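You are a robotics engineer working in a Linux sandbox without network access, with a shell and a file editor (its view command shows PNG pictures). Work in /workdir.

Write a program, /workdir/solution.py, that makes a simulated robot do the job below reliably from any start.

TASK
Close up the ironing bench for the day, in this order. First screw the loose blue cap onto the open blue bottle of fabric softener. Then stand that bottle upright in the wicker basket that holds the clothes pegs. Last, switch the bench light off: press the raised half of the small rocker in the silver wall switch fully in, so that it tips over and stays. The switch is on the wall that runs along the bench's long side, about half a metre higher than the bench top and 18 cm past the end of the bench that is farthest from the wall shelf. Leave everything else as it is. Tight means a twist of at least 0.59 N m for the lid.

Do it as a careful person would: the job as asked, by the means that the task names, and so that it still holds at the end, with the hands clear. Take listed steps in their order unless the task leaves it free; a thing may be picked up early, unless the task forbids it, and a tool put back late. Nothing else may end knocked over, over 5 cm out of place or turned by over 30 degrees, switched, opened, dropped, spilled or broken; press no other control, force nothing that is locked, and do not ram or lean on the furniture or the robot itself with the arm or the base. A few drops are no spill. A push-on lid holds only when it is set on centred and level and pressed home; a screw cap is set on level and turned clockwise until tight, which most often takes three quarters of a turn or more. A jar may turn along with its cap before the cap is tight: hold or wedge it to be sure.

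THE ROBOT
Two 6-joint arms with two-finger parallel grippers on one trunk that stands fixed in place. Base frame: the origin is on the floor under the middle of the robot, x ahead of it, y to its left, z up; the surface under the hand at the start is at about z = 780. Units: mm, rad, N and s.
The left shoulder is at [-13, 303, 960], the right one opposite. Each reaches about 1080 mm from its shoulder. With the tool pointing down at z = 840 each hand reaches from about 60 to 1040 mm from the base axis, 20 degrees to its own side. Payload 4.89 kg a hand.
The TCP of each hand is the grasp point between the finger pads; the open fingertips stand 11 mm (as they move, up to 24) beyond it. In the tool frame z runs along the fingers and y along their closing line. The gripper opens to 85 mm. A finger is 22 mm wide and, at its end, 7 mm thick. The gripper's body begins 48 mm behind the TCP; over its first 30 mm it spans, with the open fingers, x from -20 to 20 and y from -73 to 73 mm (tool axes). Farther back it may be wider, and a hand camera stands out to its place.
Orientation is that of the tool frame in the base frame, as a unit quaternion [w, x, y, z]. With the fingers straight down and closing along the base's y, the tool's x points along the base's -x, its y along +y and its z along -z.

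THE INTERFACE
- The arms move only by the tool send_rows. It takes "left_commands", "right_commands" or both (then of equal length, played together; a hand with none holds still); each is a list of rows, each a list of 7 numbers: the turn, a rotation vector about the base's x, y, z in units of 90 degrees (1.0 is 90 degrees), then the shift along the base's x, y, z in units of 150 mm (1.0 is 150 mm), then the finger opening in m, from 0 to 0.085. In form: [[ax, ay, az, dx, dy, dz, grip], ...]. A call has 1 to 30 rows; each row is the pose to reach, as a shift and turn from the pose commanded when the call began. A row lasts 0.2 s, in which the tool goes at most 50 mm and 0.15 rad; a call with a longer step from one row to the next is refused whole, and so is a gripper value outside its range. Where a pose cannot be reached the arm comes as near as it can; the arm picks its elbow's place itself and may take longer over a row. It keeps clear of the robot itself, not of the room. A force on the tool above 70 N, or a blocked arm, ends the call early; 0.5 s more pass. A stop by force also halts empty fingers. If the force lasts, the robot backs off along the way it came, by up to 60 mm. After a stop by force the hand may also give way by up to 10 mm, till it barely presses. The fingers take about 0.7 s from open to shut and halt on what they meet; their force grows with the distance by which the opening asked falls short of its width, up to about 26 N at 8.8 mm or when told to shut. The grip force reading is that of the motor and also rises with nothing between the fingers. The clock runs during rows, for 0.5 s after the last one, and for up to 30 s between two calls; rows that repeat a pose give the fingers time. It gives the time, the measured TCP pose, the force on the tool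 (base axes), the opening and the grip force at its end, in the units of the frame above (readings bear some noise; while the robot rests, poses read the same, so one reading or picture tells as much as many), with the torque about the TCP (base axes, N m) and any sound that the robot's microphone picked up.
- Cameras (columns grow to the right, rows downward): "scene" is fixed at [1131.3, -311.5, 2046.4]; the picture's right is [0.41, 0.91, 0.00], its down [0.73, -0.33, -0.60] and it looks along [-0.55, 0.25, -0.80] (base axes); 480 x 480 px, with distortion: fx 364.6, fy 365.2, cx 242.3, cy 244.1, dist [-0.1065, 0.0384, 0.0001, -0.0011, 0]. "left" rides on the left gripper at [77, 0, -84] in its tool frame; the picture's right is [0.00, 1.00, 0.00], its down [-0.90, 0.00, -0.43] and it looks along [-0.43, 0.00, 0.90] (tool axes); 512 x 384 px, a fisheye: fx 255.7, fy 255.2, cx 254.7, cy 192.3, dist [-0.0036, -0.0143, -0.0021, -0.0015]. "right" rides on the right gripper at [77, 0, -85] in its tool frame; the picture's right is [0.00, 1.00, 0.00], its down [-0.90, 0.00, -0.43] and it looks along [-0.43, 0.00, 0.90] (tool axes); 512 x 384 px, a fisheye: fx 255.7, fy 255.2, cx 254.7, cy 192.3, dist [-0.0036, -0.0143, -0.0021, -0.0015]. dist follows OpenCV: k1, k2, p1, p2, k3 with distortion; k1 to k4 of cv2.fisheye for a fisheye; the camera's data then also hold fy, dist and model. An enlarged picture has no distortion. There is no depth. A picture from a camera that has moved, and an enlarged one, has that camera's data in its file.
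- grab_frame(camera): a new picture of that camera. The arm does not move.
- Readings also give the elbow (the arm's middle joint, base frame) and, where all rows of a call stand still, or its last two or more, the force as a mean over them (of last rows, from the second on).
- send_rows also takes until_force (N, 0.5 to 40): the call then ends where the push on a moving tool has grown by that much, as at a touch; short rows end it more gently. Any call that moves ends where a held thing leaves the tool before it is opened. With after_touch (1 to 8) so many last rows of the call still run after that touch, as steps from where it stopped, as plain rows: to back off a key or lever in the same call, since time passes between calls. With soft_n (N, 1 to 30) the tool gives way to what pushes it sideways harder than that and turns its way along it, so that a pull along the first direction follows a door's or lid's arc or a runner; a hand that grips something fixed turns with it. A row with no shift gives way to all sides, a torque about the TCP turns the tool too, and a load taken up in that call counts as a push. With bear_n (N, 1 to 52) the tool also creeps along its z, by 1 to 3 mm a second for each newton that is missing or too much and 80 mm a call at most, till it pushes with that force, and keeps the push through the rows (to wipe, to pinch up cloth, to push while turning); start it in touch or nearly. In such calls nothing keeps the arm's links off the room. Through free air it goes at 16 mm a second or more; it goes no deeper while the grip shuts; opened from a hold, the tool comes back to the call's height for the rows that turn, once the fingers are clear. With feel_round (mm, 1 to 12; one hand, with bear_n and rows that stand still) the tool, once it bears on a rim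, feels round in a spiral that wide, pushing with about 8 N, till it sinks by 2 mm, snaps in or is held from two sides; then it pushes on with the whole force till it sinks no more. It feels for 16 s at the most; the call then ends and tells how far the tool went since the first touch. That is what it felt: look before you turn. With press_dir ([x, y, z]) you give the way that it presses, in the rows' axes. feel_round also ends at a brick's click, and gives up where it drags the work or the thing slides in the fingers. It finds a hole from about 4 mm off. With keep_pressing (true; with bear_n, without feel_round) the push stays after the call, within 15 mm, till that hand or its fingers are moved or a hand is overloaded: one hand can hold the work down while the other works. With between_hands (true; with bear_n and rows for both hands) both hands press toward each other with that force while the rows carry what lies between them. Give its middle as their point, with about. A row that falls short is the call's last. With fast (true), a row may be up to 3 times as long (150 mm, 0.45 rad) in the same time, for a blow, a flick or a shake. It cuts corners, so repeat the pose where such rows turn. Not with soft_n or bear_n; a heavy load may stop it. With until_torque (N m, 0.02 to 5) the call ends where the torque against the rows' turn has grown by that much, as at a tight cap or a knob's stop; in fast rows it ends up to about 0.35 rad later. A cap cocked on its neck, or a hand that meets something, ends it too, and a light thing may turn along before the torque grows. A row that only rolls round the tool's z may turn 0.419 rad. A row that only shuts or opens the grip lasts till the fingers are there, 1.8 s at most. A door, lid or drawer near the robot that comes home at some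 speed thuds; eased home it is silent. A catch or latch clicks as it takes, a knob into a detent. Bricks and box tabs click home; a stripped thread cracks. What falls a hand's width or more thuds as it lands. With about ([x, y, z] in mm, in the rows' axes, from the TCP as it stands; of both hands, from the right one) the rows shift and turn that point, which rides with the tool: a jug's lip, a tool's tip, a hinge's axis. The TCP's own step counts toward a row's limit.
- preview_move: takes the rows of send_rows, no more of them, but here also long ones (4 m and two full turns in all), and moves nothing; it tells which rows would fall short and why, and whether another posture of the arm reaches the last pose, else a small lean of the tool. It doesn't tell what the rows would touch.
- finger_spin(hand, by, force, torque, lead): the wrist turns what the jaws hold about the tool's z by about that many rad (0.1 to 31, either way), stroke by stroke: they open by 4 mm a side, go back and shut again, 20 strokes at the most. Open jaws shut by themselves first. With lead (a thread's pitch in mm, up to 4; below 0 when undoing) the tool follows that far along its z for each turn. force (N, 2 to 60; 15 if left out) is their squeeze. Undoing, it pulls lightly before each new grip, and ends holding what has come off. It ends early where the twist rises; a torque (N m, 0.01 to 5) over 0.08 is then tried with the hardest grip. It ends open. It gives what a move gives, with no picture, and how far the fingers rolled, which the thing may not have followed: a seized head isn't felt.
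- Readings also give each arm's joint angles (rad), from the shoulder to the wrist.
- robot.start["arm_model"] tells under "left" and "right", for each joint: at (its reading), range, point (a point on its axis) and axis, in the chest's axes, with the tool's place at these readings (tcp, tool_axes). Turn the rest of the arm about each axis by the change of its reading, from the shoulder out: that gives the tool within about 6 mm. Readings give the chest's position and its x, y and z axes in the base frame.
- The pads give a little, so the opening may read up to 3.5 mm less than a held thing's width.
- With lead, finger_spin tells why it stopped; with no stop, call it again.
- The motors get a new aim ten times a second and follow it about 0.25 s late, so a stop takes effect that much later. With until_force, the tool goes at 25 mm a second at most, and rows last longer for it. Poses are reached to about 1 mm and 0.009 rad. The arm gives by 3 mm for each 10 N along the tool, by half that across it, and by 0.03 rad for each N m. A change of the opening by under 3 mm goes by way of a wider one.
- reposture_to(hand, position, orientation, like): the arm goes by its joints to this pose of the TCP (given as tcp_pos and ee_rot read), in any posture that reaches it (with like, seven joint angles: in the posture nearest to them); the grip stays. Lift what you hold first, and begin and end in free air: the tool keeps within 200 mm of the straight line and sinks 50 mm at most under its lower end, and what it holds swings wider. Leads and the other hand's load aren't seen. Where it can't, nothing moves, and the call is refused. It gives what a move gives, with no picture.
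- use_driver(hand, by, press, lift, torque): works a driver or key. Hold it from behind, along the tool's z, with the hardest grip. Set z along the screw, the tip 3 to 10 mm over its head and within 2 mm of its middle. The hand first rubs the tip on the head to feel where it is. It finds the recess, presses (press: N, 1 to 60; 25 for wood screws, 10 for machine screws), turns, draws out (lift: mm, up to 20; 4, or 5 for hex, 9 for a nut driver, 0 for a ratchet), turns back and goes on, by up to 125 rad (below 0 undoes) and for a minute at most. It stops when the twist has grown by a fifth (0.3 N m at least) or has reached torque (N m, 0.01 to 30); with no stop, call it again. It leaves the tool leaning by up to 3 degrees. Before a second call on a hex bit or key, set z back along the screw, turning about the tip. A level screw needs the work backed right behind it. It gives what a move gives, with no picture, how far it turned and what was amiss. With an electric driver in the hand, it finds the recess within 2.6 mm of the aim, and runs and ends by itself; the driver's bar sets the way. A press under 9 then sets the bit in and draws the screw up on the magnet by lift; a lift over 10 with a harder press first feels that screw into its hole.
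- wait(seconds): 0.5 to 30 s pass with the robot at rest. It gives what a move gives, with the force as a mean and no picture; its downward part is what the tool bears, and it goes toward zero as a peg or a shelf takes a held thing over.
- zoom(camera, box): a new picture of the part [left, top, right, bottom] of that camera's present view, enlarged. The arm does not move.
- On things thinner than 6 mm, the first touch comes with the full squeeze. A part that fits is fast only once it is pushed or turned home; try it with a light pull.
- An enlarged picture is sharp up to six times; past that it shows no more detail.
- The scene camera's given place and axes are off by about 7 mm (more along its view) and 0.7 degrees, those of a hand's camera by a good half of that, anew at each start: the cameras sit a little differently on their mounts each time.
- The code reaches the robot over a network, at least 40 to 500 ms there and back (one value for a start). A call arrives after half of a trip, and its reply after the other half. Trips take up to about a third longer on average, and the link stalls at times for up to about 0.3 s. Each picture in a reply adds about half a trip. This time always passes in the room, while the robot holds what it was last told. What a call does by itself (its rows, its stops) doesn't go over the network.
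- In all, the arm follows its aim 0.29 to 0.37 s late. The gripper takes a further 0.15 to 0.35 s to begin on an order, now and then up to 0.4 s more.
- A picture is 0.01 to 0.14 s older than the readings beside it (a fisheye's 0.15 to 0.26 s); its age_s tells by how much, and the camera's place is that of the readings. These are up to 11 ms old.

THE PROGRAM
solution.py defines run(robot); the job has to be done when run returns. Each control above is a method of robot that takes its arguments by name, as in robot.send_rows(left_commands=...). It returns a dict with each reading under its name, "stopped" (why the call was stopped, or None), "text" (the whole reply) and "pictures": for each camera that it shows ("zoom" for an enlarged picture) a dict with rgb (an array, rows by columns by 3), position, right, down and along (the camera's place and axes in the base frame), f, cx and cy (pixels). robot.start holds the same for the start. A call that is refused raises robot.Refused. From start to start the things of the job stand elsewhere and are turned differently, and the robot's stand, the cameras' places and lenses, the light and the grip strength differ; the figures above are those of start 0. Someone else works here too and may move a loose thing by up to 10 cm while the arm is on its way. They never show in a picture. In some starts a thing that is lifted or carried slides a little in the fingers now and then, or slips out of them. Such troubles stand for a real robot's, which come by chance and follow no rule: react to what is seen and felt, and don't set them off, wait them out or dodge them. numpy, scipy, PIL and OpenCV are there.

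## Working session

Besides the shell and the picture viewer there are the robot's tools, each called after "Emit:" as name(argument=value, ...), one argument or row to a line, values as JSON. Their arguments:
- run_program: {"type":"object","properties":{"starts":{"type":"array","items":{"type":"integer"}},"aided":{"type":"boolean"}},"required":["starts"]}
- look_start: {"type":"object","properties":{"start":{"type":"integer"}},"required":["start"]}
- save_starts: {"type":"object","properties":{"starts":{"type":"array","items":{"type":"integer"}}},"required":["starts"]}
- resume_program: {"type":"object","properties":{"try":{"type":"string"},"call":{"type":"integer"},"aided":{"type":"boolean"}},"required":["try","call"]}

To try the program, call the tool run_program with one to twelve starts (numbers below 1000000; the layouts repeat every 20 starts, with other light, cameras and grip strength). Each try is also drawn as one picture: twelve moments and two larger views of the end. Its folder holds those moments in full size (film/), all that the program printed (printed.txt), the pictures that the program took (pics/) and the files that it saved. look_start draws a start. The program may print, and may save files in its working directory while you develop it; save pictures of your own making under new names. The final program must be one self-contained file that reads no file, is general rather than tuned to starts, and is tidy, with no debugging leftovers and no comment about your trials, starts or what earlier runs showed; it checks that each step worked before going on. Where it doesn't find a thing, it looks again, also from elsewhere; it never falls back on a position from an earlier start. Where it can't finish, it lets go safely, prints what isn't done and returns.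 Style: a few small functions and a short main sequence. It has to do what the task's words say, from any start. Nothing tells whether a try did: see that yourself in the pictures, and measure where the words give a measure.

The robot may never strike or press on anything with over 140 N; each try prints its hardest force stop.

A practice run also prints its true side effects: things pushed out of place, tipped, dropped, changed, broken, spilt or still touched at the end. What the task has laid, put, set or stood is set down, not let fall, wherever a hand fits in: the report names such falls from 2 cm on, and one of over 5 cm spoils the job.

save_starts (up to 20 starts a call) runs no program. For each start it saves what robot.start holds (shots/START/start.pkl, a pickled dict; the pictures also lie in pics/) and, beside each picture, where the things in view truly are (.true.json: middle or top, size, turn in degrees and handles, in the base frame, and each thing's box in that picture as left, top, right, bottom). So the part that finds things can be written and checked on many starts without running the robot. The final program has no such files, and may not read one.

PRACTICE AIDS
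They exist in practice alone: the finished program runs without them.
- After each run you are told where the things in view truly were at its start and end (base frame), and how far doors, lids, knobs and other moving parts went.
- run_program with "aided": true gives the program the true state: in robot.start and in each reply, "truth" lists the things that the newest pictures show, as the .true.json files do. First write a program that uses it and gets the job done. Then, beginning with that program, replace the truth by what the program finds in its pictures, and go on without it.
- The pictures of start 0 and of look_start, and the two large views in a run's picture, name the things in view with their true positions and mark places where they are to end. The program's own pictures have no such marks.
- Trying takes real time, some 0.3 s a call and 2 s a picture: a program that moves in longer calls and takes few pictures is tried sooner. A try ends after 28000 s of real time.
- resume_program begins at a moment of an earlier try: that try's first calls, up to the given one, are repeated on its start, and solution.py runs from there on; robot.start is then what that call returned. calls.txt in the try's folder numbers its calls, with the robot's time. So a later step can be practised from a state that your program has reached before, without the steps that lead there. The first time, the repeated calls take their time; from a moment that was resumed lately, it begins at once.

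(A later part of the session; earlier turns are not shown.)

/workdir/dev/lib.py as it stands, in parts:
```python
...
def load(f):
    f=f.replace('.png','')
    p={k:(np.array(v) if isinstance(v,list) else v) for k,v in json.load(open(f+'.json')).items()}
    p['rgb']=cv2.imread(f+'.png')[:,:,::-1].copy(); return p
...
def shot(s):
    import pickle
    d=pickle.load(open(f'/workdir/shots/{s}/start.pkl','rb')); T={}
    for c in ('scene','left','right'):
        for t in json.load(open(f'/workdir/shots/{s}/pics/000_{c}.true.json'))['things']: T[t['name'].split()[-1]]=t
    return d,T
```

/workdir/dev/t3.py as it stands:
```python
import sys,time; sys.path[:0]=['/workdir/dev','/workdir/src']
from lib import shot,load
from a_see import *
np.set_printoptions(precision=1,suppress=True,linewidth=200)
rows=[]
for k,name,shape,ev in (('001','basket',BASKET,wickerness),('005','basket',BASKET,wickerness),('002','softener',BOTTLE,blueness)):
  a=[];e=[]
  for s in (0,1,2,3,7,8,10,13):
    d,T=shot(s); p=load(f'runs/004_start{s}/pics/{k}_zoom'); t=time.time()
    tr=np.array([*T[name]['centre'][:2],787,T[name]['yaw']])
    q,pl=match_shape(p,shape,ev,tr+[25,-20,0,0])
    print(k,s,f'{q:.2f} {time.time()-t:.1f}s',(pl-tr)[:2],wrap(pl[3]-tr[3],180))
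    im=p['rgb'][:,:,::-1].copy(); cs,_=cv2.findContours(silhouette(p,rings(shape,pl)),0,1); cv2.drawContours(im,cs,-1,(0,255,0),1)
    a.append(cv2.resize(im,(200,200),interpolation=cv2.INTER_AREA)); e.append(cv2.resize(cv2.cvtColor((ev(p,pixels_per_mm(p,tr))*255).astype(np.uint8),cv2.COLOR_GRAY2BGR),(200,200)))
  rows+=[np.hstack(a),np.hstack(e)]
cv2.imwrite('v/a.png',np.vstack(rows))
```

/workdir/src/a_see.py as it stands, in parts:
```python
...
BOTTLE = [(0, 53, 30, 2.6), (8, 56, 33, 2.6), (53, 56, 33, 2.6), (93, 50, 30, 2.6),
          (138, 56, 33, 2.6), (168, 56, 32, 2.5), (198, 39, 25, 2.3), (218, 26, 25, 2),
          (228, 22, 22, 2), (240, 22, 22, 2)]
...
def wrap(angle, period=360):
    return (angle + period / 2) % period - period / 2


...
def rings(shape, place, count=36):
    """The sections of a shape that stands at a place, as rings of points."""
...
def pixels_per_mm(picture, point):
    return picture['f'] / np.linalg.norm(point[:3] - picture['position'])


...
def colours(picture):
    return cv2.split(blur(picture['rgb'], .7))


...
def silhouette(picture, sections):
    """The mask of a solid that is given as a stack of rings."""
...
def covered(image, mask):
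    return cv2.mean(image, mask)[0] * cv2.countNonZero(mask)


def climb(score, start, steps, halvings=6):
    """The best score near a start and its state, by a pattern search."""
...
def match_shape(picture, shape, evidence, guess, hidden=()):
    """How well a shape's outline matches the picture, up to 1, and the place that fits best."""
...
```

View /workdir/v/a.png

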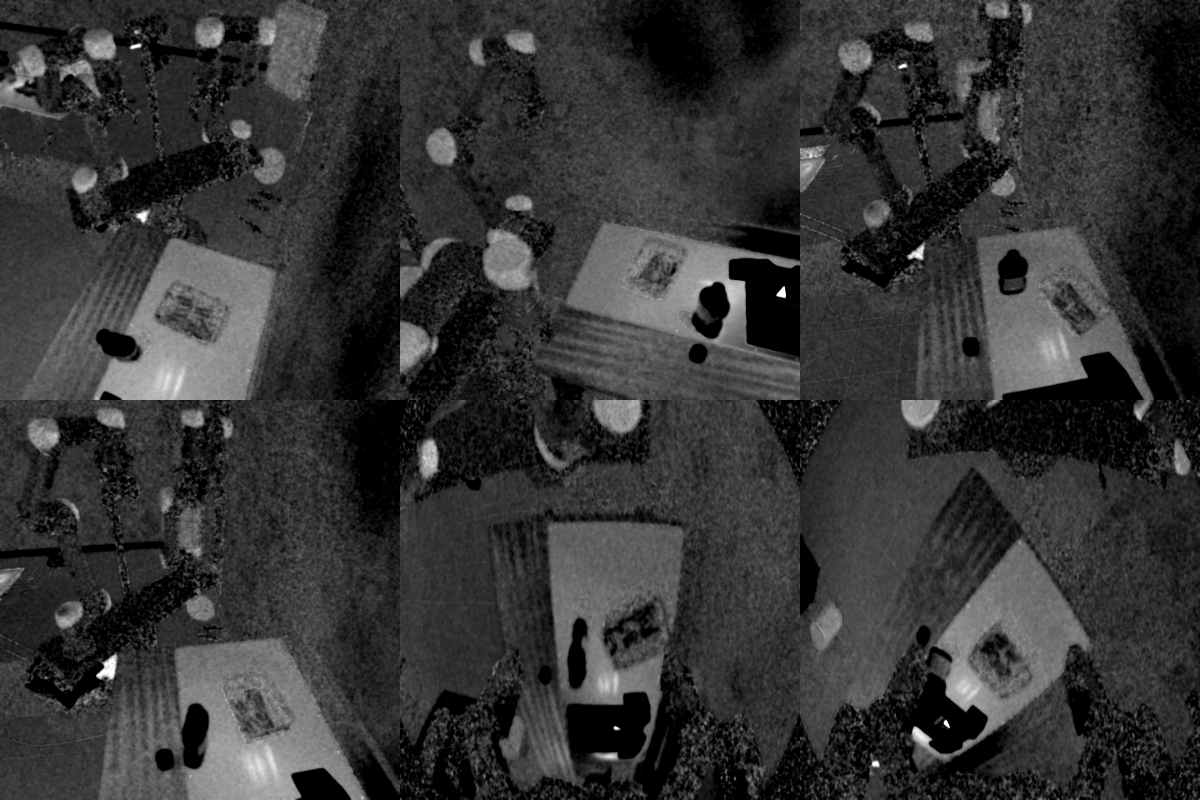

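```bash
cd /workdir; sed -i "s|p=load(f'runs/004_start{s}/pics/{k}_zoom')|p=load(sorted(__import__('glob').glob(f'runs/004_start{s}/pics/*_zoom.png'))[min(int(k)-1,3)])|" dev/t3.py; ls runs/004_start1/pics; python3 dev/t3.py | tail -16
```

```text
000_left.json
000_left.png
000_right.json
000_right.png
000_scene.json
000_scene.png
001_zoom.json
001_zoom.png
002_zoom.json
002_zoom.png
003_zoom.json
003_zoom.png
006_zoom.json
006_zoom.png
007_right.json
007_right.png
005 0 0.67 0.1s [-3.8 -4.8] 0.0
005 1 0.74 0.1s [-5.5  4.5] 1.0
005 2 0.91 0.1s [1.5 0. ] -0.5
005 3 0.53 0.1s [4.2 2.5] -2.5
005 7 0.58 0.1s [ 2.5 -2.5] 0.0
005 8 0.63 0.1s [ 1.  -1.5] 2.0
005 10 0.69 0.1s [-2.5 -4.5] 1.0
005 13 0.48 0.1s [-6.8 -1. ] 0.0
002 0 0.65 0.1s [-24.5 -12.5] -0.5
002 1 0.74 0.1s [-19.8  15.2] 2.0
002 2 0.69 0.1s [ 3.8 -6.2] 8.0
002 3 0.68 0.1s [-1.5 -5.2] -5.0
002 7 0.80 0.1s [ 6.8 -9.8] -1.0
002 8 0.66 0.1s [-23.5  12.8] 8.0
002 10 0.68 0.1s [ 5.5 -8.2] 4.0
002 13 0.63 0.0s [ 3.5 -8.8] -2.5
```

View /workdir/v/a.png

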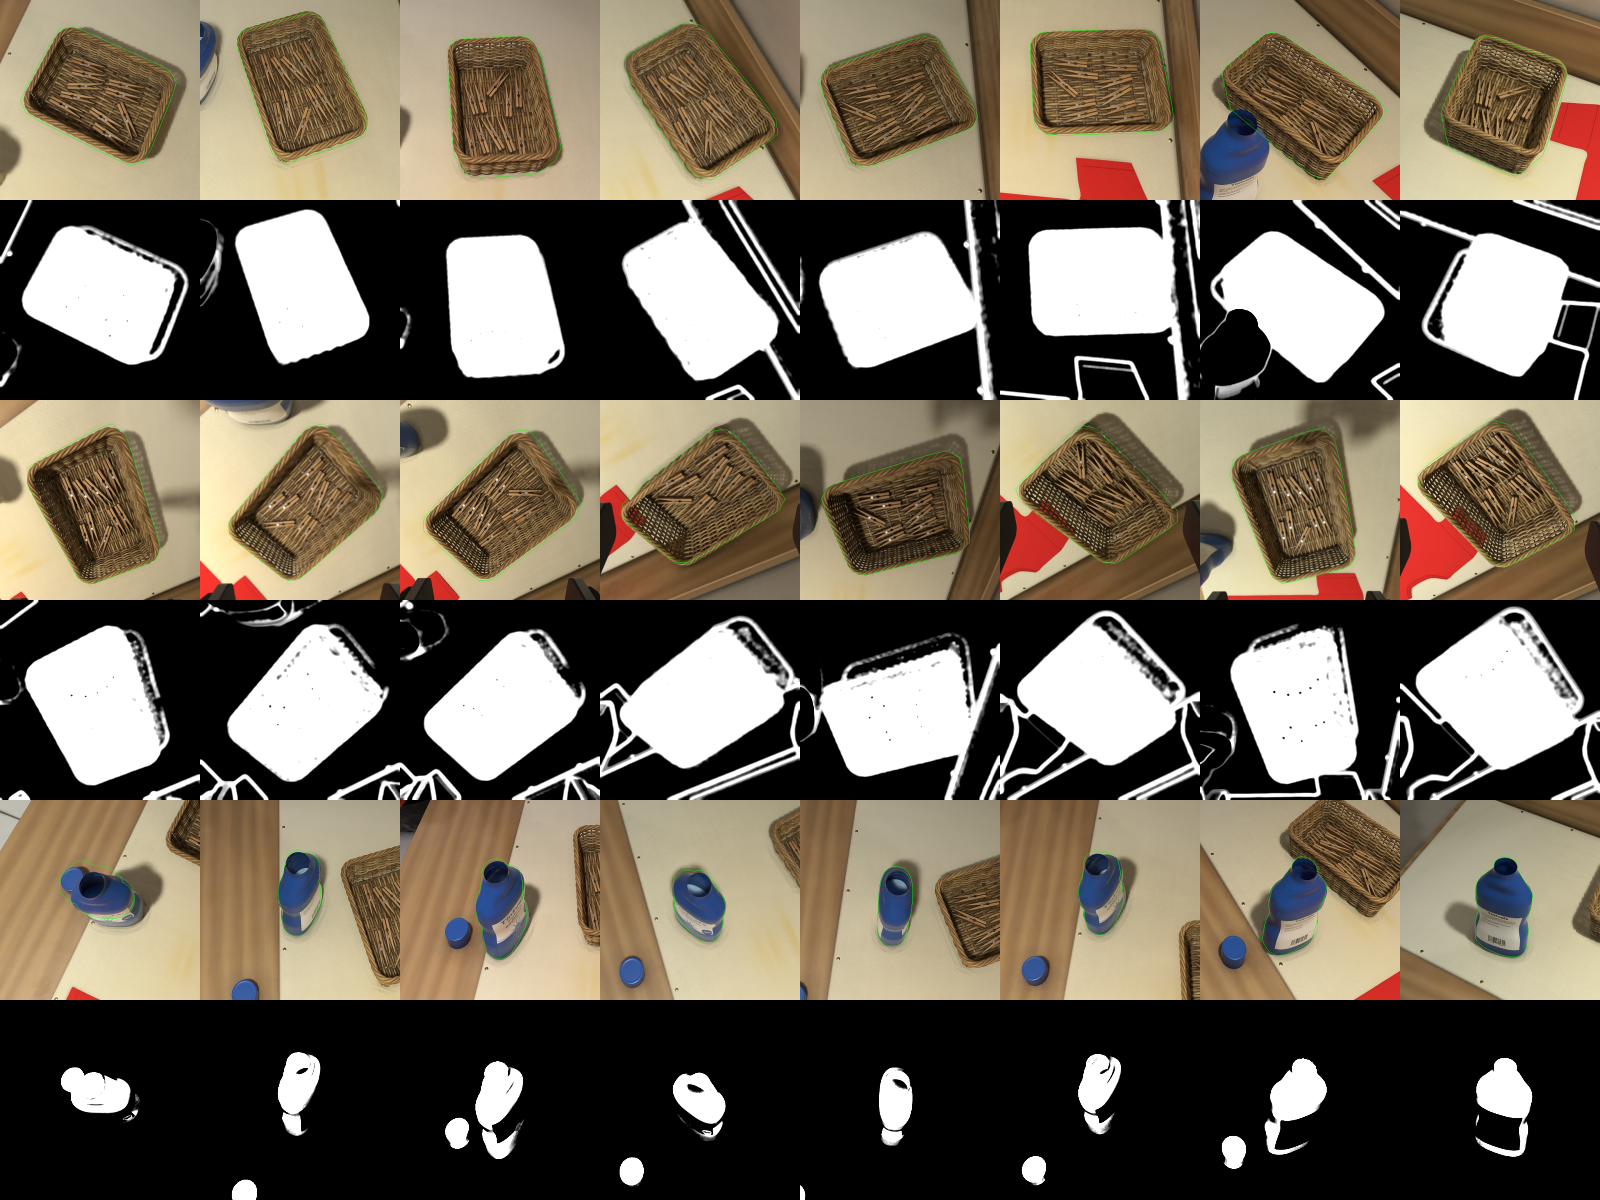

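```bash
cd /workdir; cat > dev/t4.py <<'E'
import sys,time; sys.path[:0]=['/workdir/dev','/workdir/src']
from lib import shot,load
from a_see import *
np.set_printoptions(precision=1,suppress=True,linewidth=200)
D=[(load(f'runs/003_start13/pics/{k}_zoom'),np.array([680,-260,787,143.])) for k in('002','008','011','014','019','021')]
for s in (1,3,7,8,13):
    T=shot(s)[1]['softener']; D.append((load(f'runs/004_start{s}/pics/002_zoom'),np.array([*T['centre'][:2],787,T['yaw']])))
def ev(p):
    r,g,b=colours(p); return np.clip((b-r)/(b+15)*8+.9,0,1)
E=[ev(p)-.4 for p,_ in D]
sh=np.array(BOTTLE,float); P=[t.copy() for _,t in D]
def sc(i,sh,pl): return covered(E[i],silhouette(D[i][0],rings(sh,pl)))/pixels_per_mm(D[i][0],pl)**2
for it in range(3):
    P=[climb(lambda pl:sc(i,sh,pl),P[i],[4,4,0,0],5)[1] for i in range(len(D))]
    st=np.tile([2,1,1,.2],(len(sh),1)); st[:4]=0; st[-1]=0
    sh=climb(lambda v:sum(sc(i,v.reshape(-1,4),P[i]) for i in range(len(D))),sh.ravel(),st.ravel(),2)[1].reshape(-1,4)
print(sh)
a=[]
for p,t in D:
    q,pl=match_shape(p,sh,blueness,t+[10,10,0,0]); q0,pl0=match_shape(p,BOTTLE,blueness,t+[10,10,0,0])
    print(f'{q:.2f}',(pl-t)[:2],wrap(pl[3]-t[3],180),'|',f'{q0:.2f}',(pl0-t)[:2],wrap(pl0[3]-t[3],180))
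    im=p['rgb'][:,:,::-1].copy(); cs,_=cv2.findContours(silhouette(p,rings(sh,pl)),0,1); cv2.drawContours(im,cs,-1,(0,255,0),1)
    a.append(cv2.resize(im,(400,400),interpolation=cv2.INTER_AREA))
cv2.imwrite('v/a.png',np.vstack([np.hstack(a[:3]),np.hstack([a[4],a[7],a[9]])]))
E
python3 dev/t4.py
```

```text
[[  0.   53.   30.    2.6]
 [  8.   56.   33.    2.6]
 [ 53.   56.   33.    2.6]
 [ 93.   50.   30.    2.6]
 [141.   55.5  30.    2.7]
 [167.   56.   33.    2.5]
 [195.   39.5  26.    3. ]
 [214.   26.   27.    1.7]
 [232.   21.   23.    2. ]
 [240.   22.   22.    2. ]]
0.82 [ 14.5 -12.5] 1.0 | 0.81 [ 15. -13.] 1.0
0.94 [-1.8 -0.2] 0.0 | 0.95 [-2.  -0.5] -0.5
0.95 [-0.5 -3. ] -1.5 | 0.95 [-0.5 -3. ] -0.5
0.89 [1. 1.] -1.0 | 0.88 [1. 1.] -0.5
0.57 [-3. -4.] 1.0 | 0.57 [-3.2 -4. ] 1.0
0.51 [-4.2 -5. ] 1.0 | 0.49 [-9.5 -9.5] -21.0
0.74 [-18.5  14.8] 1.5 | 0.74 [-20.2  15.2] 2.5
0.67 [-2. -5.] -4.0 | 0.68 [-1.5 -5.2] -5.0
0.80 [  6.8 -10. ] -1.0 | 0.80 [ 6.8 -9.8] -1.0
0.67 [-19.2  11.5] 5.5 | 0.66 [-23.5  12.8] 8.0
0.64 [ 3.2 -8.8] -2.0 | 0.63 [ 3.5 -8.8] -2.5
```

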